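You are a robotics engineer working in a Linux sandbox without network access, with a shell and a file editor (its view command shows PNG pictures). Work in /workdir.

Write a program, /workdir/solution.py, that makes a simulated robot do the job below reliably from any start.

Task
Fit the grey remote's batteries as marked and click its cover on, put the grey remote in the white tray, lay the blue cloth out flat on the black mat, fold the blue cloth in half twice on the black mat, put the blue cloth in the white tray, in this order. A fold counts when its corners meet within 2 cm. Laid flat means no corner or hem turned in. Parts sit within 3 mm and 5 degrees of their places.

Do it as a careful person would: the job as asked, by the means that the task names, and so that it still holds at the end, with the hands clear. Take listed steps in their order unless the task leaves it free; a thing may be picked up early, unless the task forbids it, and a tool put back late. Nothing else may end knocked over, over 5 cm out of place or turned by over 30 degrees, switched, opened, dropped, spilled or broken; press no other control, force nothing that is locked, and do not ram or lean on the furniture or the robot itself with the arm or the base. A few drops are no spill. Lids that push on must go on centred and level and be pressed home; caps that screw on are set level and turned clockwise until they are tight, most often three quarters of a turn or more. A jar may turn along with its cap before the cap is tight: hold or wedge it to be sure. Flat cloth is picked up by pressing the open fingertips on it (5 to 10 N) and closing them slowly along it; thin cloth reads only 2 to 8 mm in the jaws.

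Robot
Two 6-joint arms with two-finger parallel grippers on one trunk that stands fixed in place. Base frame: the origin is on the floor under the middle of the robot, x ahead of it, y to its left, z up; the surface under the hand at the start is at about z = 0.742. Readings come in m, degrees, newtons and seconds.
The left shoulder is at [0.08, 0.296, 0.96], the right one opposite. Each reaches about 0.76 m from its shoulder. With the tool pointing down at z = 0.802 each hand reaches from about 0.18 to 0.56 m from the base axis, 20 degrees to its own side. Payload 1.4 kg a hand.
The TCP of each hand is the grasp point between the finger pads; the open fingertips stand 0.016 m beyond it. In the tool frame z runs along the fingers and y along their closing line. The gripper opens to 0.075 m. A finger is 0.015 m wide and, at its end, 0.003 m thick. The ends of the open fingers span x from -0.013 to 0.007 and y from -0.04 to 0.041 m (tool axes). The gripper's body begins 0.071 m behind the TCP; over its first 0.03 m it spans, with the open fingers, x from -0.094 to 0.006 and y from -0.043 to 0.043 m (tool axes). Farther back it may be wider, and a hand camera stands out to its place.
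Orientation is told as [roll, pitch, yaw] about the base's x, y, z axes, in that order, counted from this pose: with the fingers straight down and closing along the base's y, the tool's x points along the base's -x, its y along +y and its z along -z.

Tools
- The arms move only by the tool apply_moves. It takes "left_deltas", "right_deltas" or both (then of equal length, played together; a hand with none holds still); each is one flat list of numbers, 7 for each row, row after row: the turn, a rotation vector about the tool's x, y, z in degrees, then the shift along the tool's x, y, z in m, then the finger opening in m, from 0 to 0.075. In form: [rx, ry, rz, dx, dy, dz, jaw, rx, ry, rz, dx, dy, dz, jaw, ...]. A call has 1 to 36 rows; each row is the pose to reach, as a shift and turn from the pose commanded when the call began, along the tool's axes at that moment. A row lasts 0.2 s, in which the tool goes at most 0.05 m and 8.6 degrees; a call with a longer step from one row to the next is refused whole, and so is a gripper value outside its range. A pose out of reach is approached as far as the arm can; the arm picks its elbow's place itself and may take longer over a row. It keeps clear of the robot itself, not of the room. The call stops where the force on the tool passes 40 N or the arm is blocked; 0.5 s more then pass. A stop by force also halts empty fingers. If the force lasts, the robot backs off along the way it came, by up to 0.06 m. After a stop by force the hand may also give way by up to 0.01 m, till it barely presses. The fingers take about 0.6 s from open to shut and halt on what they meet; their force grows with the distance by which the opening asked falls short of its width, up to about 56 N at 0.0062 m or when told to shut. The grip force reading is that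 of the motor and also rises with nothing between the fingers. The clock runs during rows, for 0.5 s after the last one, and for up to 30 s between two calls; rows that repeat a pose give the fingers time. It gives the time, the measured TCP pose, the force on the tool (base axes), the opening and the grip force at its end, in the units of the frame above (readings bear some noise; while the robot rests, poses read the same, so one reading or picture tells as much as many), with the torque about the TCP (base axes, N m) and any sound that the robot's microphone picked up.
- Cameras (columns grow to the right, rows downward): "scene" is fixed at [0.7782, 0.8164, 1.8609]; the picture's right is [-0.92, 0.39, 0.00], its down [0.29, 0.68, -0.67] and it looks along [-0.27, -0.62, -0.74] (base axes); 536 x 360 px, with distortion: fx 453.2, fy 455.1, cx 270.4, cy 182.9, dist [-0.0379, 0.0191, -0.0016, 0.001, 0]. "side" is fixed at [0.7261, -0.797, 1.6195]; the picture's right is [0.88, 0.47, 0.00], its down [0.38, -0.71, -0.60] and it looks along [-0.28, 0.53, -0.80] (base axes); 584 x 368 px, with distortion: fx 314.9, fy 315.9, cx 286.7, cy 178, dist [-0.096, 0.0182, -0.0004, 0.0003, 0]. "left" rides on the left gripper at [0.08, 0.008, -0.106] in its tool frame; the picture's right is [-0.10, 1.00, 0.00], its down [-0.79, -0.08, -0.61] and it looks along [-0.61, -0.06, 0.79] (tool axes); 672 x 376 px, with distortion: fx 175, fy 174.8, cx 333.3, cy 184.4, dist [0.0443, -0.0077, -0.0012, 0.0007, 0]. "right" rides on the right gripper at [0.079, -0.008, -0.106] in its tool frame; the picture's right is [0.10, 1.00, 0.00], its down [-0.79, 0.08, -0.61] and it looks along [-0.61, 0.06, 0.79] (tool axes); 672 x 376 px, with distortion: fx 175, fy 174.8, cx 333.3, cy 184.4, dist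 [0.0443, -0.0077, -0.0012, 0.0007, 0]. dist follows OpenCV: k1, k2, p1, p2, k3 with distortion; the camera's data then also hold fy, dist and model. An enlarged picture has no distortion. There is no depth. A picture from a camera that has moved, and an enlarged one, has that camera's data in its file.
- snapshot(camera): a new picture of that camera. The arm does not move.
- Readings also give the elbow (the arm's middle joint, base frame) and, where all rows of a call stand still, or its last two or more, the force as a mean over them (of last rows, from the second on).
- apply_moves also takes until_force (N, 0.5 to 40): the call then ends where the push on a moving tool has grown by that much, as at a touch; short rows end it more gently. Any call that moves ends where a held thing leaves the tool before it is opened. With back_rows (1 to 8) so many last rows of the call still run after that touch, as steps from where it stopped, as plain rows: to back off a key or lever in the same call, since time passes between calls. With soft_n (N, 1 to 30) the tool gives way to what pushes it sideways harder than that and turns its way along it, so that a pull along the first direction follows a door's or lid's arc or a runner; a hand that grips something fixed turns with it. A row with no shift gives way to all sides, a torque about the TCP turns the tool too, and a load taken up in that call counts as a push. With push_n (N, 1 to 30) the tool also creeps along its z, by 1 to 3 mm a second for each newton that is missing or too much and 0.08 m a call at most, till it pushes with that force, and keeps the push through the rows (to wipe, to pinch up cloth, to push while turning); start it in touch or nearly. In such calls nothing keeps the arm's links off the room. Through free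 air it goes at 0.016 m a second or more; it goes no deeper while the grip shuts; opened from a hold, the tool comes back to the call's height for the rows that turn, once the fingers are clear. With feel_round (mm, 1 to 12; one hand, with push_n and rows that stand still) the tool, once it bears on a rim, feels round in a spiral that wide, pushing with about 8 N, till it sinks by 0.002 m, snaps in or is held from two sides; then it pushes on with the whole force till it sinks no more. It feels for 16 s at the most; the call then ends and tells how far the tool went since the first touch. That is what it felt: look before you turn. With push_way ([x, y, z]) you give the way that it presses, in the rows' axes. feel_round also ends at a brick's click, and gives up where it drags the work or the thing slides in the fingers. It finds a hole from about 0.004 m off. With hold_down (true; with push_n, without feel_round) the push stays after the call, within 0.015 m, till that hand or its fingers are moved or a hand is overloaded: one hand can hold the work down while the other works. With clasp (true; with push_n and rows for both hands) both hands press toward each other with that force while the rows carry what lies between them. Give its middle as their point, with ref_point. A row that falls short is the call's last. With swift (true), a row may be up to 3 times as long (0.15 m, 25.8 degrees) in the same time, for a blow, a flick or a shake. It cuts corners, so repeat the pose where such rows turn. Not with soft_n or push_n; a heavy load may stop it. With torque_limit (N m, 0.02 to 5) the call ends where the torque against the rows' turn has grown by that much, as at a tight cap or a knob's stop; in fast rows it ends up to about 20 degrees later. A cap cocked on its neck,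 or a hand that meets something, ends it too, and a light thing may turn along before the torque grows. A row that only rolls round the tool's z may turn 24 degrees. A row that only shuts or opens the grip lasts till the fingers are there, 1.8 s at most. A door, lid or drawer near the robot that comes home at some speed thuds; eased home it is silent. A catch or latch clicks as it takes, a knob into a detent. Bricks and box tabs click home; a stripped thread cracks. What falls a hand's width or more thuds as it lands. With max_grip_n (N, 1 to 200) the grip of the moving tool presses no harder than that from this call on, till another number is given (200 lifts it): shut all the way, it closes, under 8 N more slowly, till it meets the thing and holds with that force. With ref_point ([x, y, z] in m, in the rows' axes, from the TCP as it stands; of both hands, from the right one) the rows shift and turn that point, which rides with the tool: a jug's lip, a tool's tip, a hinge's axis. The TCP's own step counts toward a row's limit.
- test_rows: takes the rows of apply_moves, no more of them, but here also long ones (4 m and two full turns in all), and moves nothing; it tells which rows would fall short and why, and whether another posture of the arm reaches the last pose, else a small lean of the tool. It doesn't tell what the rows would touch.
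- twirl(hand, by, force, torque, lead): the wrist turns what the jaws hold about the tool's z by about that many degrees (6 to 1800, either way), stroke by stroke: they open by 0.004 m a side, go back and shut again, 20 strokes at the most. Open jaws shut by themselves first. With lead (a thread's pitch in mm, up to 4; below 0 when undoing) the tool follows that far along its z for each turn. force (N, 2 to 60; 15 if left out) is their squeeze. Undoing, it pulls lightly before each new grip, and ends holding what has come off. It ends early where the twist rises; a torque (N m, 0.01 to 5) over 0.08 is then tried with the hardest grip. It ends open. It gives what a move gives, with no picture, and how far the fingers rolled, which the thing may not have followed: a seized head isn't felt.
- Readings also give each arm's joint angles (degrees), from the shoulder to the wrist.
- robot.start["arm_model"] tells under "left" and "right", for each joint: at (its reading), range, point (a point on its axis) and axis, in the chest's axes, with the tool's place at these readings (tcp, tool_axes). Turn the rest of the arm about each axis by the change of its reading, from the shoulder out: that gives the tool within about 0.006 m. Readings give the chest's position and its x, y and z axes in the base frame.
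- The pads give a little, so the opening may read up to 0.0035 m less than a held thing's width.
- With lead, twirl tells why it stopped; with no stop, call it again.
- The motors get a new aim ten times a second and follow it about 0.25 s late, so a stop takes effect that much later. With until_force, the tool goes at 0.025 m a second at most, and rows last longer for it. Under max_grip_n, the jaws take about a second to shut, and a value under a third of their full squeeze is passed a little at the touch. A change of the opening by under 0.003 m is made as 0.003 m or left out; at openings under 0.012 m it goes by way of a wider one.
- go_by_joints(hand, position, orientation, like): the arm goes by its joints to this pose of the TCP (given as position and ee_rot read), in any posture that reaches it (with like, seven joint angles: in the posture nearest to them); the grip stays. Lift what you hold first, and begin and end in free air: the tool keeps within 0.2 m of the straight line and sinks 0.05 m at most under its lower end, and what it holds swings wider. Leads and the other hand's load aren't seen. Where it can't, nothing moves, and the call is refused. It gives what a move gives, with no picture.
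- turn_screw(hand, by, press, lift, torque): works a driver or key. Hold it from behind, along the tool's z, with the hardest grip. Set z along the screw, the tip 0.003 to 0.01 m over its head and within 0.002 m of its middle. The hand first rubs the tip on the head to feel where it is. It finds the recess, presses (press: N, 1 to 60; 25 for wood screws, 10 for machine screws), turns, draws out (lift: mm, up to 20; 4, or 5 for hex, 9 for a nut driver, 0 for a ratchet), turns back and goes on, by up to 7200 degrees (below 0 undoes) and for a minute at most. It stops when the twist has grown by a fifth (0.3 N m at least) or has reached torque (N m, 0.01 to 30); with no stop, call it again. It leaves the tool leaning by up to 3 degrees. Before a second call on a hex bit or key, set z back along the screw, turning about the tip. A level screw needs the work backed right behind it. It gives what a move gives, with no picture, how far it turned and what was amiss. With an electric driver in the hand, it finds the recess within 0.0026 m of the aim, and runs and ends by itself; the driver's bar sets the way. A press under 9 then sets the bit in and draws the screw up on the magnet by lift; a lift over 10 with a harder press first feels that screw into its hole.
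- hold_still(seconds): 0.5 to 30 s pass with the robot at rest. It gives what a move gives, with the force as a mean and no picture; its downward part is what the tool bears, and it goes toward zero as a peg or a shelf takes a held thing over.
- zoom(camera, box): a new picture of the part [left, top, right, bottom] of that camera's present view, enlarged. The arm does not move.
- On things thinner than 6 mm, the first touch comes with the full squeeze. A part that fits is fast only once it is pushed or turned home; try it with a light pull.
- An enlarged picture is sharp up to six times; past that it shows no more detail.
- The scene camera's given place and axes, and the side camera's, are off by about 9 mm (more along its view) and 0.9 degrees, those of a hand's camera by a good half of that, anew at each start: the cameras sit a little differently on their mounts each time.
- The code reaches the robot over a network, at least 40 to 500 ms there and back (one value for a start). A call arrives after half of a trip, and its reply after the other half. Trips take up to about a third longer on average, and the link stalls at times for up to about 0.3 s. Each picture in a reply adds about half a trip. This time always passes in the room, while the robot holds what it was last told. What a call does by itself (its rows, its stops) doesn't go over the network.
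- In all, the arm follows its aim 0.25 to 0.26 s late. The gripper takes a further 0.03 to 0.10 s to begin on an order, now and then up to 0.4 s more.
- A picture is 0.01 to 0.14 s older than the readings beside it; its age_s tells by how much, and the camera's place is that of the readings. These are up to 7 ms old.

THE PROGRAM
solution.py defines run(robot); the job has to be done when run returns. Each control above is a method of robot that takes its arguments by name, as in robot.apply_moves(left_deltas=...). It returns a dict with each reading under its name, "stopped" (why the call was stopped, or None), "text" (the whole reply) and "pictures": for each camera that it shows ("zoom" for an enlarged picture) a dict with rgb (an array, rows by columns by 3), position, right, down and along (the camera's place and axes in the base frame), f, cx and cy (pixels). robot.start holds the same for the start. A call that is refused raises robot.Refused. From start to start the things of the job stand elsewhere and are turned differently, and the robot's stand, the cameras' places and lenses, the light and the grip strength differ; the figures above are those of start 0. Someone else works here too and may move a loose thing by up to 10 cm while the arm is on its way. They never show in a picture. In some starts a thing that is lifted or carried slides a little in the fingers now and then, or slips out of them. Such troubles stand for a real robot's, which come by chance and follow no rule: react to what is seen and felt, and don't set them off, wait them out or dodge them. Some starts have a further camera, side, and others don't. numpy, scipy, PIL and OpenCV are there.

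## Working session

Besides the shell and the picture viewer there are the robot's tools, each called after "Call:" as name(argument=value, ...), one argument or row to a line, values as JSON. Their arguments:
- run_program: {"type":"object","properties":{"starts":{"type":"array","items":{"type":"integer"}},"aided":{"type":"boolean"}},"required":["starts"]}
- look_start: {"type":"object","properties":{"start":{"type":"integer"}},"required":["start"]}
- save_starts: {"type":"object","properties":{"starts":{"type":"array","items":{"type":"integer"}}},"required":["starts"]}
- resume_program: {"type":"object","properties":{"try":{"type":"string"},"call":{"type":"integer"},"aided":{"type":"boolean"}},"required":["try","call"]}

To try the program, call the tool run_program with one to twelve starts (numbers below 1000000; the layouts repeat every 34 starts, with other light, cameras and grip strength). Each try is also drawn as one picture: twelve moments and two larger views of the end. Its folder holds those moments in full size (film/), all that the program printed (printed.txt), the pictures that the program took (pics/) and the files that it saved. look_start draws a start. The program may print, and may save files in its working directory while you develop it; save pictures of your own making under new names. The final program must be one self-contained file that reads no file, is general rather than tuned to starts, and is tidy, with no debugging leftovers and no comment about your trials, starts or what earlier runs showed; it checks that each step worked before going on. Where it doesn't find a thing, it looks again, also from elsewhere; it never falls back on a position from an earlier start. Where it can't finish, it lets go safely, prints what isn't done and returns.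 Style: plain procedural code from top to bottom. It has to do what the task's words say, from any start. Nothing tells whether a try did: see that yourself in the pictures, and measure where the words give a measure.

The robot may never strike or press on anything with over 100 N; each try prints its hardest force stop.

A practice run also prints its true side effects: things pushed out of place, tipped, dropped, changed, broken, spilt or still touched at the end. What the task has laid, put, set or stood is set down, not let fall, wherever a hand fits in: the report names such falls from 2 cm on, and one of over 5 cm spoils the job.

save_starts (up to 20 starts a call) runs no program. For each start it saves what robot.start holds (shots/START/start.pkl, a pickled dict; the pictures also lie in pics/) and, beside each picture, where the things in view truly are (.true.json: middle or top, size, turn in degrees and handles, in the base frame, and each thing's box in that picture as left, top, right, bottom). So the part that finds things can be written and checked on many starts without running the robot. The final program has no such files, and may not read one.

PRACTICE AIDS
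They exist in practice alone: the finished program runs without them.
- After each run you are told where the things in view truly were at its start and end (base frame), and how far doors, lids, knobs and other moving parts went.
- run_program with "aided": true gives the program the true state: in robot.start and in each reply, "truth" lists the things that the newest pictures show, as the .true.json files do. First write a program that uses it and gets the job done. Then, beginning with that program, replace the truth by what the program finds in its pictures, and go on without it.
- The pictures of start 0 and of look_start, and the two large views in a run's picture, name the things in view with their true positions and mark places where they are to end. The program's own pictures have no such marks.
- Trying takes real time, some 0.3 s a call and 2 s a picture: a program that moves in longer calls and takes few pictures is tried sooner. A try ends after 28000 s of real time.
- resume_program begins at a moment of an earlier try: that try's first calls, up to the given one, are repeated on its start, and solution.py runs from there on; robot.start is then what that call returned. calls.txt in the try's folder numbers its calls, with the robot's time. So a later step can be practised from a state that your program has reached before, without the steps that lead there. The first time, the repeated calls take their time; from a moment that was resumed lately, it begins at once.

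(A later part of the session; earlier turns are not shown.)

```bash
cd /workdir; cat src/10_arm.py src/20_motion.py
```

```text
"""Fit the remote's batteries and cover, then spread, fold and stow the cloth.

Poses are 4 x 4 matrices in the base frame, lengths are metres and angles degrees.
"""
from itertools import permutations, product, takewhile
from types import SimpleNamespace

import cv2
import numpy as np
from scipy.ndimage import map_coordinates
from scipy.optimize import least_squares
from scipy.spatial.transform import Rotation

HANDS = ("left", "right")
SIDE = {"left": 1, "right": -1}
OTHER = {"left": "right", "right": "left"}
X, Y, Z = np.eye(3)

MAT_Z = 0.742
TABLE_Z = 0.740
MAT_SIZE = 0.42
TIP = 0.016  # the fingertips stand this far beyond the TCP
OPEN = 0.075

S = SimpleNamespace()  # what is known about the robot and the room during one run


class Failed(Exception):
    """A step cannot be done as planned."""


MISHAPS = Failed, ValueError, IndexError, cv2.error  # a picture that shows nothing of use also upsets the sums


# ---------------------------------------------------------------- geometry

def unit(v):
    return np.asarray(v, float) / (np.linalg.norm(v, axis=-1, keepdims=True) + 1e-12)


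def wrap(angle, period=360):
    return (angle + period / 2) % period - period / 2


def heading(v):
    return np.degrees(np.arctan2(v[1], v[0]))


def way(angle):
    return np.array([np.cos(np.radians(angle)), np.sin(np.radians(angle)), 0.0])


def at_height(point, z):
    return np.array([point[0], point[1], z])


def shift(*offset):
    pose = np.eye(4)
    pose[:3, 3] = np.ravel(offset)
    return pose


def turn(axis, angle):
    """Rotation about the x (0), y (1) or z (2) axis."""
    c, s = np.cos(np.radians(angle)), np.sin(np.radians(angle))
    i, j = (axis + 1) % 3, (axis + 2) % 3
    pose = np.eye(4)
    pose[i, i], pose[i, j], pose[j, i], pose[j, j] = c, -s, s, c
    return pose


def twist(vector):
    pose = np.eye(4)
    pose[:3, :3] = cv2.Rodrigues(np.radians(np.asarray(vector, float)))[0]
    return pose


def twist_of(pose):
    return Rotation.from_matrix(pose[:3, :3]).as_rotvec(degrees=True)


def nudge(step):
    """Pose from three shifts in mm and a rotation vector in degrees."""
    return shift(np.asarray(step[:3]) / 1000) @ twist(step[3:6])


def inv(pose):
    return np.linalg.inv(pose)


def carry(pose, points):
    return np.asarray(points) @ pose[:3, :3].T + pose[:3, 3]


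def place(pose):
    return pose[:3, 3].copy()


def yaw_of(pose):
    return heading(pose[:3, 0])


def moved_to(pose, point):
    return shift(point - place(pose)) @ pose


def between(a, b, part):
    turned = a @ twist(twist_of(inv(a) @ b) * part)
    return moved_to(turned, place(a) + (place(b) - place(a)) * part)


def tool(point, yaw=0.0, lean=0.0, towards=None):
    """Tool pose with the fingers down, their tips swung by `lean` in the direction `towards`."""
    axis = np.cross(way(yaw if towards is None else towards), Z)
    return shift(point) @ twist(axis * lean) @ turn(2, yaw) @ turn(1, 180)


def by_tips(pose):
    """The TCP pose that puts the fingertips where `pose` is."""
    return pose @ shift(0, 0, -TIP)


# ---------------------------------------------------------------- kinematics

SHOULDER = {hand: np.array([0.06, 0.3 * SIDE[hand], 0.96]) for hand in HANDS}
UPPER_ARM, FOREARM, WRIST, HAND = 0.264, (-0.06, 0.245), 0.074, np.array([0.044, 0, 0.1663])
PLATFORM = np.array([[-0.1, -0.44, 0.805], [0.165, 0.44, 0.86]])  # the slab that carries the arms
JOINT_LOW = np.array([-148, -88, 27, -88, 2, -118.0])
JOINT_HIGH = np.array([173, 118, 175, 88, 178, 118.0])
LINK_MASS = (1.2, 0.9, 0.45, 0.4, 0.7)
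FLEX = np.array([0, 0.04, 0, 0.33, 0.85, 0.15])  # degrees per N m of load
PLAY = np.array([0.14, 0.03, 0.02, 0.04, 0.07, 0.05])  # backlash between motor and link
STIFFNESS = np.array([80, 80, 80, 10, 10, 10.0])  # N m per radian
FRICTION = np.array([[-0.3, -0.75, -0.9, -0.6, -0.45, -0.5], [0.3, 0.22, 0.45, 0.6, 0.45, 0.5]])  # degrees of lag, down and up
LOAD_FRICTION = np.array([0, 0.11, 0, 0, 0, 0])  # and more per N m of load


def chain(hand, q):
    """Tool pose, and each joint's point and axis, at the joint angles q."""
    side = SIDE[hand]
    a = shift(SHOULDER[hand]) @ turn(2, -side * q[0])
    b = a @ shift(0.02, 0, 0) @ turn(1, q[1])
    c = b @ shift(0, 0, UPPER_ARM) @ turn(1, q[2])
    d = c @ shift(FOREARM[0], 0, FOREARM[1]) @ turn(1, q[3])
    e = d @ shift(0, 0, WRIST) @ turn(0, -side * q[4])
    pose = e @ turn(1, q[5]) @ turn(0, side * 90) @ shift(HAND)
    points = np.array([link[:3, 3] for link in (a, b, c, d, e, e)])
    axes = np.array([-side * Z, b[:3, 1], b[:3, 1], b[:3, 1], -side * d[:3, 0], e[:3, 1]])
    return pose, points, axes


def forward(hand, q):
    return chain(hand, q)[0]


def inverse(hand, pose):
    """Joint angles for a tool pose, NaN where it is too far away."""
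    side = SIDE[hand]
    wrist = carry(pose, -HAND) - SHOULDER[hand]
    azimuth = heading(wrist)
    local = turn(2, -azimuth) @ pose
    pitch = np.arctan2(local[0, 2], local[2, 2]) % (2 * np.pi)
    q5 = np.degrees(np.arccos(np.clip(-side * local[1, 2], -1, 1)))
    x = np.hypot(wrist[0], wrist[1]) - 0.02 - WRIST * np.sin(pitch)
    z = wrist[2] - WRIST * np.cos(pitch)
    lower = np.hypot(*FOREARM)
    cosine = (x * x + z * z - UPPER_ARM ** 2 - lower ** 2) / (2 * UPPER_ARM * lower)
    if abs(cosine) > 1:
        return np.full(6, np.nan)
    bend = np.arccos(cosine)
    q2 = np.degrees(np.arctan2(x, z) - np.arctan2(lower * np.sin(bend), UPPER_ARM + lower * cosine))
    q3 = np.degrees(bend + np.arctan2(-FOREARM[0], FOREARM[1]))
    pitch = np.degrees(pitch)
    rest = (turn(1, pitch) @ turn(0, -side * q5)).T @ local @ turn(0, -side * 90)
    return np.array([-side * azimuth, q2, q3, pitch - q2 - q3, q5, np.degrees(np.arctan2(rest[0, 2], rest[0, 0]))])


def weight_torque(hand, q):
    pose, points, axes = chain(hand, q)
    centres = [(points[1] + points[2]) / 2, (points[2] + points[3]) / 2, (points[3] + points[4]) / 2,
               points[4] + 0.015 * pose[:3, 2], points[4] + pose[:3, :3] @ [0.005, 0, 0.07]]
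    torque = np.zeros(6)
    for link, (centre, mass) in enumerate(zip(centres, LINK_MASS)):
        arm = centre - points[:link + 2]
        torque[:link + 2] += 9.81 * mass * (axes[:link + 2, 1] * arm[:, 0] - axes[:link + 2, 0] * arm[:, 1])
    return torque


def friction(hand, q, rising):
    """By how much each joint's command must lead it, while its angle is rising or falling."""
    more = LOAD_FRICTION * np.abs(weight_torque(hand, q))
    return np.where(rising, FRICTION[1] + more, FRICTION[0] - more)


def footing(hand, errors):
    """How the arm's mount is truly displaced. errors: 6 joint offsets, 6 of the mount, 6 of the camera."""
    return shift(SHOULDER[hand]) @ nudge(errors[6:12]) @ shift(-SHOULDER[hand])


def true_pose(hand, q, errors=None):
    errors = S.errors[hand] if errors is None else errors
    return footing(hand, errors) @ forward(hand, q + errors[:6] + FLEX * weight_torque(hand, q))


def joints_for(hand, pose):
    """The joint readings at which the tool truly stands at `pose`."""
    errors = S.errors[hand]
    q = inverse(hand, inv(footing(hand, errors)) @ pose)
    return q - errors[:6] - FLEX * weight_torque(hand, q)


def room(hand, pose):
    """Degrees left to the nearest joint limit at a pose; negative if it is out of reach."""
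    q = joints_for(hand, pose)
    return -99.0 if np.isnan(q).any() else float(min((q - JOINT_LOW).min(), (JOINT_HIGH - q).min()))


def box_corners(xs, ys, zs):
    return np.array([(x, y, z) for x in xs for y in ys for z in zs], float)


def balls(hand, q):
    """The hand and the links of an arm as balls: rows of centre and radius."""
    pose, points, _ = chain(hand, q)
    body = np.vstack([np.insert(box_corners((-0.078, -0.015), (-0.027, 0.027), (-0.081, -0.125)), 3, 0.021, 1),
                      np.insert(box_corners((-0.052, 0), (-0.024, 0.024), [-0.032]), 3, 0.014, 1),
                      [(0.09, 0, -0.125, 0.02), (0.05, 0, -0.135, 0.014), (-0.044, 0, -0.166, 0.045)]])
    joints = np.vstack([points[0] - 0.08 * Z, points[1:5]])
    links = np.vstack([np.linspace(a, b, count) for a, b, count in zip(joints, joints[1:], (3, 7, 7, 2))])
    return np.column_stack([carry(pose, body[:, :3]), body[:, 3]]), np.insert(links, 3, 0.04, 1)


def apart(a, b):
    return (np.linalg.norm(a[:, None, :3] - b[:, :3], axis=2) - a[:, 3:] - b[:, 3]).min()


def clearance(hand, pose):
    """How far the hand at a pose stays from the robot's platform, its own arm's foot and the table."""
    q, gaps = joints_for(hand, pose), []
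    for body, links in (balls(hand, q), balls(hand, q + S.errors[hand][:6])):
        platform = np.linalg.norm(body[:, :3] - np.clip(body[:, :3], *PLATFORM), axis=1) - body[:, 3]
        gaps += [platform.min(), apart(body, links[:10]), (body[:, 2] - body[:, 3]).min() - MAT_Z]
    return min(gaps)


def reachable(hand, pose, margin=4, clear=0.006):
    return bool(room(hand, pose) > margin and clearance(hand, pose) > clear)


# ---------------------------------------------------------------- motion

def read_pose(hand):
    pose = shift(S.reading[hand + "_position"])
    pose[:3, :3] = Rotation.from_euler("xyz", S.reading[hand + "_ee_rot"], degrees=True).as_matrix()
    return pose @ turn(1, 180)


def note_joints(hand, pose):
    """Keep the motor angles, and the link angles that trail them by the backlash."""
    q = inverse(hand, pose)
    S.motor[hand] = np.delete(S.reading[hand + "_joint angles"], 2) if np.isnan(q).any() or q[2] < 22 else q
    S.link[hand] = np.clip(S.link.get(hand, S.motor[hand]), S.motor[hand] - PLAY, S.motor[hand] + PLAY)


def listen(reply):
    S.heard += [line for line in reply["text"].lower().splitlines() if line.startswith("heard")]
    return reply


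def note(reply):
    S.reading = listen(reply)
    for hand in HANDS:
        note_joints(hand, read_pose(hand))
    return reply


def now(hand):
    return true_pose(hand, S.link[hand])


def aim(hand):
    return true_pose(hand, S.goal[hand])


def gap(hand):
    return S.reading[hand + "_finger_gap"]


def rest(seconds):
    note(S.robot.hold_still(seconds=seconds))


def line(hand, poses, step=0.03):
    """Joint angles along straight lines from the present aim through the poses."""
    path, start = [], aim(hand)
    for pose in poses:
        count = int(np.ceil(max(np.linalg.norm(place(pose) - place(start)) / step,
                                np.linalg.norm(twist_of(inv(start) @ pose)) / 7, 1e-6)))
        path += [between(start, pose, k / count) for k in range(1, count + 1)]
        start = pose
    return track(hand, path)


def track(hand, poses):
    if min(room(hand, pose) for pose in poses) < 1:
        raise Failed(f"the {hand} hand cannot reach {np.round(place(poses[-1]), 3)}")
    return [joints_for(hand, pose) for pose in poses]


def with_friction(hand, path):
    """Commands that lead each joint by its friction, on the side to which it is going."""
    commands, last = [], S.link[hand]
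    lead = np.clip(S.command[hand] - last, friction(hand, last, False), friction(hand, last, True))
    for q in path:
        going = np.abs(q - last) > 0.06
        lead = np.where(going, friction(hand, q, q > last), lead)
        last = np.where(going, q, last)
        commands.append(np.clip(last + lead, JOINT_LOW, JOINT_HIGH - 0.5))
    return commands


def rows_needed(hand, start, end):
    """Into how many rows an even change of the joint angles must be cut."""
    for count in range(1, 200):
        poses = [forward(hand, q) for q in np.linspace(start, end, count + 1)]
        steps = (inv(a) @ b for a, b in zip(poses, poses[1:]))
        if all(np.linalg.norm(place(step)) < 0.047 and np.linalg.norm(twist_of(step)) < 8.3 for step in steps):
            return count
    raise Failed("a pose is out of reach")


def play(commands, jaws=None, **options):
    """Send rows of joint commands, for one hand or both; False if the call was stopped."""
    if any(np.isnan(rows).any() for rows in commands.values()):
        raise Failed("a pose is out of reach")
    count = max(len(rows) for rows in commands.values())
    rows = {hand: [] for hand in commands}
    last = {hand: S.command[hand] for hand in commands}
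    for k in range(count):
        goal = {hand: path[min(k, len(path) - 1)] for hand, path in commands.items()}
        parts = max(rows_needed(hand, last[hand], goal[hand]) for hand in commands)
        for hand in commands:
            jaw = (jaws or {}).get(hand, S.jaw[hand])
            jaw = jaw[min(k, len(jaw) - 1)] if np.ndim(jaw) else jaw
            rows[hand] += [(last[hand] + (goal[hand] - last[hand]) * n / parts, jaw) for n in range(1, parts + 1)]
        last = goal
    for first in range(0, len(rows[hand]), 36):
        deltas = {}
        for hand in commands:
            back = inv(forward(hand, S.command[hand]))
            steps = [(back @ forward(hand, q), jaw) for q, jaw in rows[hand][first:first + 36]]
            deltas[hand + "_deltas"] = [float(v) for step, jaw in steps for v in (*twist_of(step), *place(step), jaw)]
        try:
            reply = note(S.robot.apply_moves(**deltas, **options))
        except S.robot.Refused as refusal:
            raise Failed(f"a move was refused: {refusal}") from refusal
        short = bool(reply["stopped"]) or "short" in reply["text"]
        for hand in commands:
            S.command[hand], S.jaw[hand] = rows[hand][first:first + 36][-1]
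            if short or "push_n" in options:
                S.command[hand], S.goal[hand] = S.motor[hand].copy(), S.link[hand].copy()
                S.unsure.add(hand)
        if short:
            return False
    return True


def follow(paths, jaws=None, pause=0, **options):
    """Move along joint paths, then stand for `pause` rows."""
    commands = {hand: with_friction(hand, path) for hand, path in paths.items()}
    for hand, path in paths.items():
        S.goal[hand] = path[-1]
    return play({hand: rows + rows[-1:] * pause for hand, rows in commands.items()}, jaws, **options)


def go(hand, *poses, jaw=None, step=0.03, pause=0, **options):
    return follow({hand: line(hand, poses, step)}, None if jaw is None else {hand: jaw}, pause, **options)


def grip(hand, jaw, pause=0, **options):
    return play({hand: [S.command[hand]] * (1 + pause)}, {hand: jaw}, **options)


def bearing(hand, q, force):
    """The joint commands under which the soft arm, standing at q, presses its fingertips on with `force`."""
    pose, points, axes = chain(hand, q)
    give = np.degrees(np.cross(axes, carry(pose, [0, 0, TIP]) - points) @ force / STIFFNESS)
    return q + give + friction(hand, q, give > 0) * np.minimum(np.abs(give), 1) * [1, 1, 1, 0, 0, 0]


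def resync(hand):
    """After a stop or a push the commanded pose is not known; in free air, set it anew."""
    if hand in S.unsure:
        pose = forward(hand, S.command[hand])
        angles = Rotation.from_matrix((pose @ turn(1, 180))[:3, :3]).as_euler("xyz", degrees=True)
        try:
            note(S.robot.go_by_joints(hand=hand, position=place(pose).tolist(), orientation=angles.tolist()))
            S.unsure.discard(hand)
        except S.robot.Refused:
            pass


def swing(hand, *poses, step=0.04):
    """Joint angles from the present aim through the poses, evenly in every joint."""
    path = [S.goal[hand]]
    for end in track(hand, poses):
        far = np.linalg.norm(place(forward(hand, end)) - place(forward(hand, path[-1])))
        path += list(np.linspace(path[-1], end, int(max(far / step, np.abs(end - path[-1]).max() / 7.5)) + 2)[1:])
    return path[1:]


def together(paths):
    """Joint paths drawn out to the same length."""
    count = max(len(path) for path in paths.values())
    parts = np.arange(1, count + 1) / count
    return {hand: list(np.column_stack([np.interp(parts * len(path), range(len(path) + 1), angles) for angles in np.transpose([S.goal[hand], *path])]))
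            for hand, path in paths.items()}


def travel(hand, pose, jaw=None, pause=0):
    """Swing to a pose through free air."""
    resync(hand)
    if not follow({hand: swing(hand, pose)}, None if jaw is None else {hand: jaw}, pause):
        raise Failed(f"the {hand} arm was stopped on its way")


def glide(hand, pose, jaw=None, pause=0, **options):
    """Like travel, but with the tool on a straight line, bent outward where the robot itself is in the way."""
    resync(hand)
    path, start = swing(hand, pose), place(aim(hand))
    for k, q in enumerate(path[:-1]):
        station = moved_to(true_pose(hand, q), start + (place(pose) - start) * (k + 1) / len(path))
        options_here = (shift(out, 0, out / 3) @ station for out in np.arange(0, 0.09, 0.015))
        path[k] = next((joints_for(hand, option) for option in options_here if reachable(hand, option, 1)), q)
    if not follow({hand: path}, None if jaw is None else {hand: jaw}, pause, **options):
        raise Failed(f"the {hand} hand was stopped on its way")


def fingertips(hand):
    return carry(aim(hand), [0, 0, TIP])


def rise(hand, height, jaw=None):
    """Lift the fingertips to at least this height, giving way toward the shoulder at the end of the reach."""
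    start = aim(hand)
    up = max(height - fingertips(hand)[2], 0)
    inward = unit(at_height(SHOULDER[hand] - place(start), 0))
    for back in np.arange(0, 0.12, 0.01):
        pose = shift(up * Z + back * inward) @ start
        if room(hand, pose) > 1.5:
            return go(hand, pose, jaw=jaw, step=0.025) if up else True
    return False


def press(hand, force):
    """Push down with this force where the fingertips now stand; 0 eases the push off."""
    S.goal[hand] = S.link[hand].copy()
    start, end = S.command[hand], bearing(hand, S.link[hand], -force * Z)
    return play({hand: [start + (end - start) * part for part in (0.25, 0.5, 0.75, 1, 1)]})


def settle(hand, pose, within=0.001, tries=6, height=0.0028):
    """Edge the tool to a nearby pose. The heavy joints move in jerks, so the wrist takes out the last millimetres."""
    for _ in range(tries):
        q, off = S.link[hand], place(pose) - place(now(hand))
        turned = twist_of(pose @ inv(now(hand)))
        if np.hypot(*off[:2]) < within and abs(off[2]) < height and np.linalg.norm(turned) < 1.5:
            return True
        if np.hypot(*off[:2]) > 0.004 or abs(off[2]) > height or np.linalg.norm(turned[:2]) > 1.5:
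            step = track(hand, [pose])[0] - q
            step[np.abs(step) < [0.1, 0.25, 0.25, 0.15, 0.15, 0.3]] = 0
        else:
            tcp, points, axes = chain(hand, q)
            effect = np.column_stack([np.cross(axes, place(tcp) - points)[:, :2], axes[:, 2] * 0.03])[3:]
            step = np.r_[0, 0, 0, np.degrees(np.linalg.solve(effect.T, [*off[:2], np.radians(turned[2]) * 0.03]))]
            step[np.abs(step) < [0, 0, 0, 0.08, 0.08, 0.3]] = 0
        sign, lag = np.sign(step), S.command[hand] - q
        lead = sign * np.maximum(sign * lag, 0.7 * np.abs(friction(hand, q, step > 0)))
        S.goal[hand] = q + step
        if not play({hand: [np.where(sign, q + 0.9 * step + lead, S.command[hand])] * 2}):
            return False
    return False


def begin(robot):
    S.__dict__.clear()
    S.robot, S.heard, S.unsure = robot, [], set(HANDS)
    S.motor, S.link, S.lens, S.mount, S.fixed, S.tint = {}, {}, {}, {}, {}, {}
    S.errors = {hand: ERROR_MEAN.copy() for hand in HANDS}
    note(robot.start)
    S.jaw = {hand: min(gap(hand), OPEN) for hand in HANDS}
    S.goal = {hand: S.link[hand].copy() for hand in HANDS}
    S.command = {hand: S.motor[hand].copy() for hand in HANDS}
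    for name, picture in robot.start["pictures"].items():
        S.lens[name], S.tint[name] = lens_of(picture), np.ones(3, np.float32)
        if name in HANDS:
            S.mount[name] = inv(read_pose(name)) @ given_pose(picture)
        else:
            S.fixed[name] = given_pose(picture)
```

```bash
cd /workdir; cat src/30_camera.py
```

```text
# ---------------------------------------------------------------- cameras

def lens_of(picture):
    matrix = np.array([[picture["f"], 0, picture["cx"]], [0, picture.get("fy") or picture["f"], picture["cy"]], [0, 0, 1]])
    distortion = np.zeros(5) if picture.get("dist") is None else np.array(picture["dist"], float)
    return SimpleNamespace(matrix=matrix, distortion=distortion, size=np.array(picture["rgb"].shape[1::-1]))


def given_pose(picture):
    u, _, v = np.linalg.svd(np.column_stack([picture["right"], picture["down"], picture["along"]]))
    pose = shift(picture["position"])
    pose[:3, :3] = u @ v
    return pose


def mount(hand, errors=None):
    """The camera's true pose in the tool frame."""
    errors = S.errors[hand] if errors is None else errors
    return shift(errors[12:15] / 1000) @ twist(errors[15:18]) @ S.mount[hand]


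def camera(name):
    """A view without a picture: where a camera now stands, and its lens."""
    pose = now(name) @ mount(name) if name in HANDS else S.fixed[name]
    return SimpleNamespace(name=name, pose=pose, lens=S.lens[name])


def view_of(name, picture):
    if name in HANDS:
        note_joints(name, given_pose(picture) @ inv(S.mount[name]))
    view = camera(name)
    view.rgb, view.lens = picture["rgb"], lens_of(picture)
    view.arms = {hand: (S.link[hand].copy(), gap(hand)) for hand in HANDS}
    return view


def look(name):
    return view_of(name, listen(S.robot.snapshot(camera=name))["pictures"][name])


def look_closely(name, points):
    """An enlarged picture that holds the given points, as far as the camera sees them."""
    view = camera(name)
    pixels = project(view, points)
    pixels = np.clip(pixels[np.isfinite(pixels[:, 0])], 0, view.lens.size)
    if not len(pixels):
        return look(name)
    low, high = pixels.min(0), pixels.max(0)
    half = view.lens.size / 2 * np.clip(((high - low + 2) / view.lens.size).max(), 1 / 6, 1)
    if half[0] > view.lens.size[0] / 2.4:
        return look(name)
    middle = np.clip((low + high) / 2, half, view.lens.size - half)
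    box = [int(round(v)) for v in (*(middle - half), *(middle + half))]
    return view_of(name, listen(S.robot.zoom(camera=name, box=box))["pictures"]["zoom"])


def pixels_of(lens, local):
    """Pixels of points given in the camera's own axes; NaN far outside its field."""
    depth = np.where(local[..., 2] > 0.35 * np.linalg.norm(local, axis=-1), local[..., 2], np.nan)
    x, y = local[..., 0] / depth, local[..., 1] / depth
    k1, k2, p1, p2, k3 = lens.distortion
    r2 = x * x + y * y
    scale = 1 + r2 * (k1 + r2 * (k2 + r2 * k3))
    x, y = x * scale + 2 * p1 * x * y + p2 * (r2 + 2 * x * x), y * scale + p1 * (r2 + 2 * y * y) + 2 * p2 * x * y
    return np.stack([lens.matrix[0, 0] * x + lens.matrix[0, 2], lens.matrix[1, 1] * y + lens.matrix[1, 2]], -1)


def project(view, points):
    return pixels_of(view.lens, carry(inv(view.pose), points))


def rays(view, pixels):
    flat = cv2.undistortPoints(np.asarray(pixels, float).reshape(-1, 1, 2), view.lens.matrix, view.lens.distortion)[:, 0]
    return unit(np.column_stack([flat, np.ones(len(flat))]) @ view.pose[:3, :3].T)


def on_plane(view, pixels, z):
    along = rays(view, pixels)
    return place(view.pose) + along * ((z - view.pose[2, 3]) / along[:, 2:])


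def sample(image, pixels):
    """Image values at pixels; NaN outside the picture."""
    pixels = np.nan_to_num(pixels, nan=-9.0)
    return map_coordinates(image, [pixels[..., 1], pixels[..., 0]], order=1, cval=np.nan, output=np.float32)


def gripper_hulls(opening):
    """Convex pieces, in the tool frame, that enclose the fingers and the gripper's body."""
    fingers = [np.vstack([box_corners((-0.009, 0.008), (side * (opening / 2 - 0.001), side * (opening / 2 + 0.005)), [TIP + 0.001]),
                          box_corners((-0.075, 0.01), (side * (opening / 2 - 0.002), side * (opening / 2 + 0.04)), [-0.06])])
               for side in (-1, 1)]
    return fingers + [box_corners((-0.096, 0.008), (-0.05, 0.05), (-0.05, -0.2))]


def cover_up(mask, view, hull):
    """Mark the pixels that a convex body hides."""
    mixed = hull[:, None, None] + (hull[None, :, None] - hull[:, None, None]) * np.linspace(0, 0.5, 7)[:, None]
    pixels = project(view, mixed.reshape(-1, 3))
    pixels = pixels[np.isfinite(pixels[:, 0])]
    if len(pixels) > 2:
        cv2.fillConvexPoly(mask, cv2.convexHull(np.round(pixels).astype(np.int32)), 1)


def hidden_by_robot(view):
    """Mask of the pixels that the grippers, the arms and their platform may hide."""
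    mask = np.zeros(view.rgb.shape[:2], np.uint8)
    for hand, (q, opening) in view.arms.items():
        pose = true_pose(hand, q)
        hulls = [carry(pose, hull) for hull in gripper_hulls(opening)]
        if hand != view.name:
            ball = box_corners(*[(-0.035, 0.035)] * 3)
            joints = chain(hand, q)[1]
            hulls += [np.vstack([ball + a, ball + b]) for a, b in zip(joints[:4], joints[1:5])]
            hulls.append(carry(pose, box_corners((0, 0.1), (-0.02, 0.02), (-0.09, -0.14))))
        else:
            hulls += [carry(footing(hand, S.errors[hand]), box_corners((0.05, 0.167), (y, y + 0.11), PLATFORM[:, 2]))
                      for y in np.arange(-0.44, 0.4, 0.11)]
        for hull in hulls:
            cover_up(mask, view, hull)
    return mask > 0


def shades(view, blur=0.8):
    """Brightness and colour shares of a picture, NaN where the robot hides the room."""
    rgb = cv2.GaussianBlur(view.rgb.astype(np.float32), (0, 0), blur) / S.tint[view.name] + 2
    rgb[hidden_by_robot(view)] = np.nan
    red, green, blue = np.moveaxis(rgb / rgb.sum(2, keepdims=True), 2, 0)
    greenness = green - (red + blue) / 2
    return SimpleNamespace(light=rgb.mean(2), green=greenness, blue=blue - red - 0.35 * greenness, red=red - green,
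                           pale=rgb.min(2) / np.nanpercentile(rgb[::4, ::4, 1], 80))


def outline(size_x, size_y, count, margin=0.03):
    """Points along the edges of a centred rectangle, and the outward direction at each."""
    along = np.linspace(margin - 0.5, 0.5 - margin, count)
    points, outward = [], []
    for direction in (X, Y, -X, -Y):
        points.append((direction / 2 + np.outer(along, np.cross(Z, direction))) * [size_x, size_y, 0])
        outward.append(np.tile(direction, (count, 1)))
    return np.vstack(points), np.vstack(outward)


def find_edges(image, middle, normal, reach, or_falls=False):
    """Where the image rises most steeply along each normal, within `reach` pixels, and by how much."""
    offsets = np.arange(-reach - 2, reach + 2.1, 0.5)
    profile = sample(image, middle[:, None] + offsets[:, None] * normal[:, None])
    slope = np.nan_to_num(profile[:, 4:] - profile[:, :-4])
    slope = np.abs(slope) if or_falls else slope
    best = slope.argmax(1)
    near = np.abs(np.arange(slope.shape[1]) - best[:, None]) < 5
    weight = np.clip(slope - 0.6 * slope.max(1, keepdims=True), 0, None) * near
    offset = (weight * offsets[2:-2]).sum(1) / (weight.sum(1) + 1e-9)
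    usable = (best > 0) & (best < slope.shape[1] - 1) & np.isfinite(profile).all(1)
    return middle + offset[:, None] * normal, np.where(usable, slope.max(1), 0)


def edge_misses(view, pose, points, found, normal):
    return np.nan_to_num(((project(view, carry(pose, points)) - found) * normal).sum(1))


# ---------------------------------------------------------------- calibration on the mat

ERROR_MEAN = np.r_[0, 0, 0.2, -1, 0, 0, -4, 0, -0.5, 0, -0.85, 0, np.zeros(6)]
ERROR_SPREAD = np.r_[0.4, 0.4, 0.4, 2.2, 2.2, 2.2, 20, 20, 4, 0.3, 0.4, 1, 4, 4, 4, 0.3, 0.3, 0.3]
MAT_EDGE, MAT_OUT = outline(MAT_SIZE, MAT_SIZE, 60)
MAT_EDGE[:, 2] = TABLE_Z - MAT_Z  # the outline that shows is the mat's foot


def mat_contrast(view, green, pose, band=0.014):
    """How well a mat at `pose` shows as a colourless square within the green top."""
    outer = sample(green, project(view, carry(pose, MAT_EDGE + band * MAT_OUT)))
    inner = sample(green, project(view, carry(pose, MAT_EDGE - band * MAT_OUT)))
    return np.nansum(np.clip(outer, 0, 0.07) - np.clip(inner, 0, 0.07))


def mat_edges(view, seen, pose, reach):
    image = seen.green if reach > 4 else np.log(seen.light)
    middle = project(view, carry(pose, MAT_EDGE))
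    along = unit(project(view, carry(pose, MAT_EDGE + 0.001 * np.cross(Z, MAT_OUT))) - middle)
    normal = along[:, ::-1] * [-1, 1]
    found, strength = find_edges(image, middle, normal, reach)
    good = (strength > 0) & (sample(seen.green, found + 3 * normal) > 0.045) & (np.abs(sample(seen.green, found - 3 * normal)) < 0.035)
    return MAT_EDGE[good], found[good], normal[good]


def learn_tint(view):
    """The mat is grey, so its colour in a picture is the camera's colour cast."""
    pixels = project(view, carry(S.mat, MAT_EDGE * 0.9))
    colour = np.array([np.nanmedian(sample(view.rgb[..., k], pixels)) for k in range(3)], np.float32)
    S.tint[view.name] = colour / colour.mean()


def pose_from_mat(view, reaches=(10, 5, 2.5, 2.5)):
    """The camera pose at which the mat's edges fit the picture, and how firmly they fix it; None if they don't."""
    seen, step = shades(view), np.zeros(6)
    trial = SimpleNamespace(lens=view.lens, pose=view.pose)

    def misses(step):
        trial.pose = view.pose @ nudge(step)
        return np.r_[edge_misses(trial, S.mat, *edges), step / [50, 50, 50, 10, 10, 10]]

    for reach in reaches:
        trial.pose = view.pose @ nudge(step)
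        edges = mat_edges(trial, seen, S.mat, reach)
        if len(edges[0]) < 50:
            return None
        fit = least_squares(misses, step, loss="cauchy", f_scale=reach / 8)
        step = fit.x
    if np.median(np.abs(fit.fun)) > 0.3:
        return None
    spread = np.linalg.inv(fit.jac.T @ fit.jac) * 0.3 ** 2 + np.diag([0.3, 0.3, 0.3, 0.06, 0.06, 0.06]) ** 2
    return view.pose @ nudge(step), np.linalg.cholesky(np.linalg.inv(spread)).T


def find_mat(views):
    """Search the table for the mat in the fixed cameras' pictures, then correct their poses by it."""
    cell = 0.005
    xs, ys = np.arange(0, 1.0, cell), np.arange(-0.7, 0.7, cell)
    grid = np.stack([*np.meshgrid(xs, ys), np.full((len(ys), len(xs)), MAT_Z)], -1)
    green = sum(np.nan_to_num(np.clip(sample(shades(view).green, project(view, grid)), 0, 0.07) - 0.035) for view in views)
    best = (-np.inf, None)
    for yaw in range(-45, 45, 3):
        kernel = np.zeros((131, 131), np.float32)
        for size, value in ((MAT_SIZE + 0.05, 1), (MAT_SIZE, -1), (MAT_SIZE - 0.05, -0.15)):
            corners = cv2.boxPoints(((65, 65), (size / cell, size / cell), yaw))
            cv2.fillConvexPoly(kernel, np.round(corners).astype(np.int32), value)
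        _, score, _, (i, j) = cv2.minMaxLoc(cv2.filter2D(green, -1, kernel, borderType=cv2.BORDER_CONSTANT))
        if score > best[0]:
            best = (score, shift(xs[i], ys[j], MAT_Z) @ turn(2, yaw))
    S.mat = best[1]
    for reach in (10, 5):
        edges = [(view, mat_edges(view, shades(view), S.mat, reach)) for view in views]
        fit = least_squares(lambda v: np.concatenate([v / 99] + [edge_misses(view, S.mat @ nudge([*v[:2], 0, 0, 0, v[2]]), *found)
                                                               for view, found in edges]), np.zeros(3), loss="soft_l1", f_scale=3)
        S.mat = S.mat @ nudge([*fit.x[:2], 0, 0, 0, fit.x[2]])
    fits = {view.name: pose_from_mat(view) for view in views}
    for view in views:
        learn_tint(view)
    S.fixed.update({name: fit[0] for name, fit in fits.items() if fit})
    return any(fits.values())


def park(hand, jaw=None):
    travel(hand, tool([0.27, 0.42 * SIDE[hand], 1.0], 10 * SIDE[hand], 10), jaw)


def calibration_poses(hand):
    """Poses of very unlike attitudes, each placed so that the hand's camera sees much of the mat."""
    side, edge = SIDE[hand], carry(S.mat, MAT_EDGE[::4])
    towards = heading(place(S.mat) - SHOULDER[hand])
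    spots = box_corners(np.arange(0.3, 0.56, 0.06), side * np.arange(-0.12, 0.25, 0.06), (0.89, 0.94, 1.0))

    def edges_in_view(pose):
        trial = SimpleNamespace(lens=S.lens[hand], pose=pose @ mount(hand))
        pixels = project(trial, edge) / trial.lens.size
        inside = (np.abs(pixels - 0.5) < 0.47).all(1) & ((pixels[:, 1] < 0.42) | (np.abs(pixels[:, 0] - 0.5) > 0.24))
        return np.sqrt(inside.reshape(4, -1).sum(1)).sum()

    for twisted, lean, sideways in ((0, 10, 0), (-45, 20, 15), (-90, -15, -15), (-40, -25, 0),
                                    (0, -20, -25), (45, -15, 20), (90, 0, -10), (20, 25, 0)):
        attitude = turn(2, towards + side * twisted) @ turn(0, side * sideways) @ tool([0, 0, 0], 0, lean)
        poses = [pose for pose in (shift(spot) @ attitude for spot in spots) if room(hand, pose) > 6]
        if poses:
            yield max(poses, key=edges_in_view)


def calibrate(hand):
    """Fit the arm's joint offsets and its mount and camera errors to several views of the mat."""
    sightings = []

    def misses(errors):
        parts = [(errors - ERROR_MEAN) / ERROR_SPREAD]
        for q, pose, weight in sightings:
            off = inv(pose) @ true_pose(hand, q, errors) @ mount(hand, errors)
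            parts.append(weight @ np.r_[place(off) * 1000, twist_of(off)])
        return np.concatenate(parts)

    for pose in calibration_poses(hand):
        travel(hand, pose, pause=3)
        view = look(hand)
        if not sightings:
            green, q, start = shades(view, 2).green, S.link[hand], view.pose
            guesses = [true_pose(hand, q + np.r_[0, 0, 0, offset]) @ mount(hand) for offset in box_corners(*[range(-6, 7, 2)] * 3)]
            view.pose = max(guesses, key=lambda guess: mat_contrast(SimpleNamespace(lens=view.lens, pose=guess), green, S.mat))
        fit = pose_from_mat(view)
        if fit:
            view.pose = fit[0]
            learn_tint(view)
            sightings.append((S.link[hand].copy(), *fit))
            S.errors[hand] = least_squares(misses, S.errors[hand], loss="soft_l1", f_scale=2, x_scale=ERROR_SPREAD, max_nfev=12).x
    DBG('calib', hand, len(sightings), np.round(S.errors[hand], 2), np.round(np.abs(misses(S.errors[hand])[18:]).reshape(-1, 6).max(1), 1))
    if len(sightings) < 3:
        raise Failed(f"the {hand} camera could not be calibrated on the mat")


def get_bearings():
    for hand in HANDS:
        resync(hand)
    follow({hand: swing(hand, tool([0.27, 0.42 * SIDE[hand], 1.0], 10 * SIDE[hand], 10)) for hand in HANDS}, pause=2)
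    if not find_mat([look(name) for name in S.fixed]):
        raise Failed("the black mat was not found")
    for hand in ("right", "left"):
        calibrate(hand)
        park(hand)
```

```bash
cd /workdir; cat src/40_parts.py
```

```text
# ---------------------------------------------------------------- fitting the rigid things to pictures

def shades_of(view):
    if not hasattr(view, "shades"):
        view.shades = shades(view)
    return view.shades


def block(xs, ys, zs, rounding=0, any_ground=False):
    """A box or a level rectangle, given in mm, that is paler than the ground around it unless any ground will do."""
    corners = box_corners(xs, ys, zs)
    if rounding:
        outward = np.sign(corners - corners.mean(0))[:, None]
        bulge = unit(box_corners(*[(0, 0.4, 1)] * 3)[1:])
        corners = (corners[:, None] + rounding * outward * (bulge - 1)).reshape(-1, 3)
    corners = corners / 1000

    def outline_from(eye):
        flat = (corners[:, :2] - eye[:2]) / (eye[2] - corners[:, 2:])
        return corners[cv2.convexHull(flat.astype(np.float32), returnPoints=False)[:, 0]]

    return SimpleNamespace(shade="pale", outline=outline_from, any_ground=any_ground)


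def red_sleeve(eye):
    """The outline of a battery's red part, as seen from a point given in the battery's own axes."""
    half = np.arccos(min(RADIUS / np.hypot(*eye[1:]), 1))
    front = np.arctan2(eye[2], eye[1]) + np.linspace(-half, half, 15)
    back = front[-1] + np.linspace(0, 2 * np.pi - 2 * half, 15) if eye[0] < SLEEVE[0] else front[::-1]
    return np.array([(x, RADIUS * np.cos(a), RADIUS * np.sin(a)) for x, arc in zip(SLEEVE, (back, front)) for a in arc])


def cap_shows(view, pose):
    """How plainly the sides of a battery's silver cap stand out where they should be, from 0 to 1."""
    eye = carry(inv(pose), place(view.pose))
    side = unit(np.cross(X, eye))
    seen, steps = shades_of(view), []
    for out in (side, -side):
        inner, outer = (project(view, carry(pose, np.outer(np.linspace(0.013, 0.022, 10), X) + out * (RADIUS + k))) for k in (-0.0018, 0.0012))
        steps.append(np.linalg.norm([weight * (sample(image, inner) - sample(image, outer))
                                     for image, weight in ((np.log(seen.light), 2), (seen.green, 18), (seen.blue, 12))], axis=0))
    return np.minimum(np.nan_to_num(steps, nan=0.3), 1).mean()


def silhouette(view, pose, piece, spacing=5):
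    """Points of a piece along its outline in a picture, their pixels and the inward normals."""
    corners = piece.outline(carry(inv(pose), place(view.pose)))
    corners = np.vstack([corners, corners[:1]])
    pixels = project(view, carry(pose, corners))
    if not np.isfinite(pixels).all():
        return np.zeros((0, 3)), np.zeros((0, 2)), np.zeros((0, 2))
    sides = np.diff(pixels, axis=0)
    length = np.r_[0, np.cumsum(np.linalg.norm(sides, axis=1))]
    stations = np.arange(spacing / 2, length[-1], spacing)
    points = np.column_stack([np.interp(stations, length, corners[:, k]) for k in range(3)])
    inward = np.sign(cv2.contourArea(pixels.astype(np.float32), True)) * np.array([-1, 1])
    return points, project(view, carry(pose, points)), unit(sides)[np.searchsorted(length, stations) - 1][:, ::-1] * inward


def piece_edges(view, pose, pieces, reach):
    """The edges found in a picture within `reach` metres of the pieces' outlines, and how many were looked for."""
    scale = view.lens.matrix[0, 0] / carry(inv(view.pose), place(pose))[2]
    rows, sought = [], 0
    for piece in pieces:
        points, middle, normal = silhouette(view, pose, piece)
        image = getattr(shades_of(view), piece.shade)
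        found, strength = find_edges(image, middle, normal, np.clip(np.round(reach * scale), 2, 40), piece.any_ground)
        rows.append(np.column_stack([points, found, normal, np.minimum(strength / 0.1, 1) / scale * 1000])[strength > 0.025])
        sought += np.isfinite(sample(image, middle)).sum()
    rows = np.vstack(rows)
    return (rows[:, :3], rows[:, 3:5], rows[:, 5:7]), rows[:, 7], sought


def line_up(views, pieces, pose, reach, yaws=(0,)):
    """The pose, shifted by up to `reach` over the table and turned by one of the yaws, at which most edges show."""
    steps = np.arange(-reach, reach + 1e-6, reach / 7)
    offsets, best = box_corners(steps, steps, [0]), (-np.inf, pose)
    for yaw in yaws:
        trial, score = pose @ turn(2, yaw), -np.linalg.norm(offsets, axis=1) / reach
        for view in views:
            across = 0.12 * reach * view.lens.matrix[0, 0] / carry(inv(view.pose), place(pose))[2]
            for piece in pieces:
                points, _, normal = silhouette(view, trial, piece, 8)
                pixels, image = project(view, carry(trial, points + offsets[:, None])), getattr(shades_of(view), piece.shade)
                step = sample(image, pixels + across * normal) - sample(image, pixels - across * normal)
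                score = score + np.nansum(np.clip((np.abs(step) if piece.any_ground else step) / 0.08, -0.3, 1), axis=1)
        if score.max() > best[0]:
            best = (score.max(), trial @ shift(offsets[score.argmax()]))
    return best[1]


def fit_pose(views, pieces, pose, spread, reaches=(0.003, 0.0015, 0.001, 0.0006)):
    """Refine a thing's pose on its edges. spread: how far it may be off, in mm and degrees along its own axes.

    Returns the pose and the share of the edges in view that agree with it."""
    step, spread = np.zeros(6), np.asarray(spread, float)

    def misses(step, reach):
        trial = pose @ nudge(step * spread)
        off = np.concatenate([edge_misses(view, trial, *edges) * weight for view, (edges, weight, _) in zip(views, sightings)])
        soft = 250 * reach
        return np.r_[np.sign(off) * np.sqrt(np.log1p((off / soft) ** 2)), step]

    for reach in reaches:
        sightings = [piece_edges(view, pose @ nudge(step * spread), pieces, reach) for view in views]
        fit = least_squares(misses, step, args=(reach,), max_nfev=15)
        step = fit.x
    return pose @ nudge(step * spread), (np.abs(fit.fun[:-6]) < 0.9).sum() / max(sum(s[2] for s in sightings), 30)


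# The remote and the cover have their origin under their middle, a battery in its middle with x toward plus.
BAY = 0.043  # the middle of the bay, along the remote
SLOT = 0.009  # each slot's distance from the remote's middle line
RADIUS, SLEEVE = 0.00715, (-0.025, 0.0105)  # a battery's radius, and where its red part begins and ends
SEAT = 0.0127  # the height of a fitted battery's axis
LID = shift(BAY, 0, 0.0106)  # the fitted cover's place
LABEL = block((-58.7, -8.7), (-11, 11), [22])
ENDS = ((-83.6, 12.2), (74.3, 86))  # the rounded body before and behind the bay
REMOTE = [LABEL, *(block(xs, (-24, 24), (0, 22), 5.3, any_ground=True) for xs in ENDS)]
OPEN_REMOTE = [LABEL, *(block(xs, (-24, 24), (0, 22), 5.3) for xs in ENDS),
               block((12.5, 16.8), (-16.5, 16.5), [17.3]), block((69.2, 73.5), (-16.5, 16.5), [17.3]),
               block((17, 69), (-1.35, 1.35), [12]), block((12, 74), (17, 23.5), [10.7]), block((12, 74), (-17, -23.5), [10.7])]
COVER = [block((-30.1, 30.1), (-23.6, 23.6), [11.4])]
BATTERY = [SimpleNamespace(shade="red", outline=red_sleeve, any_ground=False)]
TRAY = [block((-155, 155), (-105, 105), (0, 25))]


# ---------------------------------------------------------------- finding the things on the table

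CELL = 0.002
TABLE = np.stack([*np.meshgrid(np.arange(0.12, 0.8, CELL), np.arange(-0.74, 0.7, CELL))], -1)


def overhead(views, z):
    """Maps of the table as from above, at the height z: where it looks grey, red, white or black. 0 where unknown."""
    grid = np.dstack([TABLE, np.full(TABLE.shape[:2], z)])
    layers = []
    for view in views:
        seen, pixels = shades_of(view), project(view, grid)
        light, green, blue, red = (sample(getattr(seen, name), pixels) for name in ("light", "green", "blue", "red"))
        if (green > 0.05).sum() < 500:
            continue
        light /= np.median(light[green > 0.05])
        grey = np.minimum((0.045 - np.abs(green)) / 0.015, np.minimum((0.075 + blue) / 0.02, (light - 0.72) / 0.12))
        kinds = np.clip([grey, (red - 0.16) / 0.08, np.log(light) / 0.4 - 0.8, np.minimum((0.85 - light) / 0.1, (0.2 - red) / 0.05)], -1, 1)
        weight = (np.nan_to_num(blue, nan=1) < 0.075) * (2 if view.name in HANDS else 1)
        layers.append((np.nan_to_num(kinds) * weight, weight))
    return (sum(kinds for kinds, _ in layers) / (sum(weight for _, weight in layers) + 0.2)).astype(np.float32)


def stencil(boxes, yaw):
    """A kernel that adds up the means over boxes, each given as (x0, x1, half width, weight) in metres."""
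    reach = max(np.hypot(max(-x0, x1), half) for x0, x1, half, _ in boxes) // CELL + 1
    steps = np.arange(-reach, reach + 1) * CELL
    x, y = np.moveaxis(np.stack(np.meshgrid(steps, steps), -1) @ turn(2, yaw)[:2, :2], 2, 0)
    masks = [np.clip(np.minimum(np.minimum(x - x0, x1 - x), half - np.abs(y)) / CELL + 0.5, 0, 1) for x0, x1, half, _ in boxes]
    return sum(mask / mask.sum() * box[3] for mask, box in zip(masks, boxes)).astype(np.float32)


def best_match(parts, yaws, allowed, z):
    """The pose and score of the best fit of (map, boxes) pairs among the allowed cells."""
    rows, columns = np.nonzero(allowed)
    window = np.s_[max(rows.min() - 110, 0):rows.max() + 110, max(columns.min() - 110, 0):columns.max() + 110]
    best = (None, -np.inf)
    for yaw in yaws:
        scores = sum(cv2.filter2D(image[window], -1, stencil(boxes, yaw), borderType=cv2.BORDER_CONSTANT) for image, boxes in parts)
        _, score, _, (i, j) = cv2.minMaxLoc(scores, allowed[window].astype(np.uint8))
        if score > best[1]:
            best = (shift(*TABLE[window][j, i], z) @ turn(2, yaw), score)
    return best


def within(pose, half_x, half_y):
    """The table's cells inside a rectangle about a pose."""
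    return (np.abs((TABLE - pose[:2, 3]) @ turn(2, yaw_of(pose))[:2, :2]) < [half_x, half_y]).all(2)


def disc(diameter):
    return cv2.getStructuringElement(cv2.MORPH_ELLIPSE, (round(diameter / CELL) | 1,) * 2)


def spot_remote(views, allowed):
    """On the table the remote shows by its grey body, in the tray only by its label as a small white patch."""
    grey, red, white, _ = overhead(views, TABLE_Z + 0.02)
    label, body = (-0.0587, -0.0087, 0.011), (-0.075, 0.075, 0.021)
    small, large = (cv2.morphologyEx(cv2.blur(white, (3, 3)), cv2.MORPH_OPEN, disc(size)) for size in (0.014, 0.032))
    on_table = [(np.maximum(grey, red), [(-0.085, 0.085, 0.024, 1.6), (-0.093, 0.093, 0.033, -1.4)]), (white, [(*label, 0.6), (*body, -0.6)])]
    in_tray = [(small - large, [(*label, 1.0)]), (white, [(*body, -0.3), (*label, 0.1)]), (grey, [(*body, 0.4)])]
    tray = cv2.dilate(cv2.morphologyEx(grey, cv2.MORPH_OPEN, disc(0.08)), disc(0.03)) > 0
    matches = [best_match(parts, range(0, 360, 5), cells, TABLE_Z)
               for parts, cells in ((on_table, allowed & ~tray), (in_tray, allowed & tray)) if cells.any()]
    return max(matches, key=lambda match: match[1])


def spot_cover(views, allowed, remote):
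    body = within(remote, 0.088, 0.027) & ~within(remote @ LID, 0.031, 0.03)
    grey = np.where(body, -1, overhead(views, TABLE_Z + 0.011)[0]).astype(np.float32)
    return best_match([(grey, [(-0.0305, 0.0305, 0.024, 1.4), (-0.039, 0.039, 0.032, -1.2)])], range(0, 180, 5), allowed, TABLE_Z)


def spot_battery(views, allowed, fitted):
    grey, red, _, _ = overhead(views, TABLE_Z + 0.009)
    for pose in fitted:
        red[within(pose, 0.033, 0.013)] = -1
    parts = [(red, [(-0.025, 0.0105, 0.007, 0.85), (-0.031, 0.017, 0.012, -0.7)]), (grey, [(0.011, 0.024, 0.006, 0.04)])]
    return best_match(parts, range(0, 360, 10), allowed, TABLE_Z + 0.007)


def spot_tray(views, allowed):
    grey = overhead(views, TABLE_Z + 0.012)[0]
    return best_match([(grey, [(-0.155, 0.155, 0.105, 2.0), (-0.175, 0.175, 0.125, -1.8)])], range(0, 180, 4), allowed, TABLE_Z)


def printed_marks():
    """The drawing on a slot's floor, at 5 pixels a mm about the slot's middle, with its plus end on the right."""
    ink = np.zeros((61, 241), np.float32)
    for x0, x1, y0, y1 in ((-21.8, 18.7, -4.7, -4.7), (-21.8, 18.7, 4.7, 4.7), (-21.8, -21.8, -4.7, 4.7), (18.7, 18.7, -4.7, 4.7),
                           (19, 21.4, -1.4, 1.4), (10.2, 15, 1, 1.6), (12.3, 12.9, -0.6, 3.2), (-18.7, -13, -0.2, 0.4)):
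        ink[round(28.5 + 5 * y0):round(32.5 + 5 * y1), round(118.5 + 5 * x0):round(122.5 + 5 * x1)] = 1
    return cv2.GaussianBlur(ink, (0, 0), 1.5)


def read_marks(view, remote, slot):
    """How much better the slot's drawing fits with plus toward the remote's +x than the other way round."""
    x, y = np.meshgrid(np.arange(-128, 129) / 5000, np.arange(-38, 39) / 5000)
    floor = carry(remote, np.dstack([BAY + x, slot * SLOT + y, np.full(x.shape, 0.0055)]))
    light = np.log(np.nan_to_num(sample(shades_of(view).light, project(view, floor)), nan=1))
    light = np.uint8(np.clip(128 + 80 * (light - np.median(light)), 0, 255))
    ink = np.minimum(np.abs(light - cv2.medianBlur(light, 31).astype(np.float32)), 20)
    inner = np.s_[14:-14, :]
    scores = [cv2.matchTemplate(ink[inner], np.ascontiguousarray(marks[inner]), cv2.TM_CCOEFF_NORMED).max()
              for marks in (printed_marks(), printed_marks()[::-1, ::-1])]
    return scores[0] - scores[1]
```

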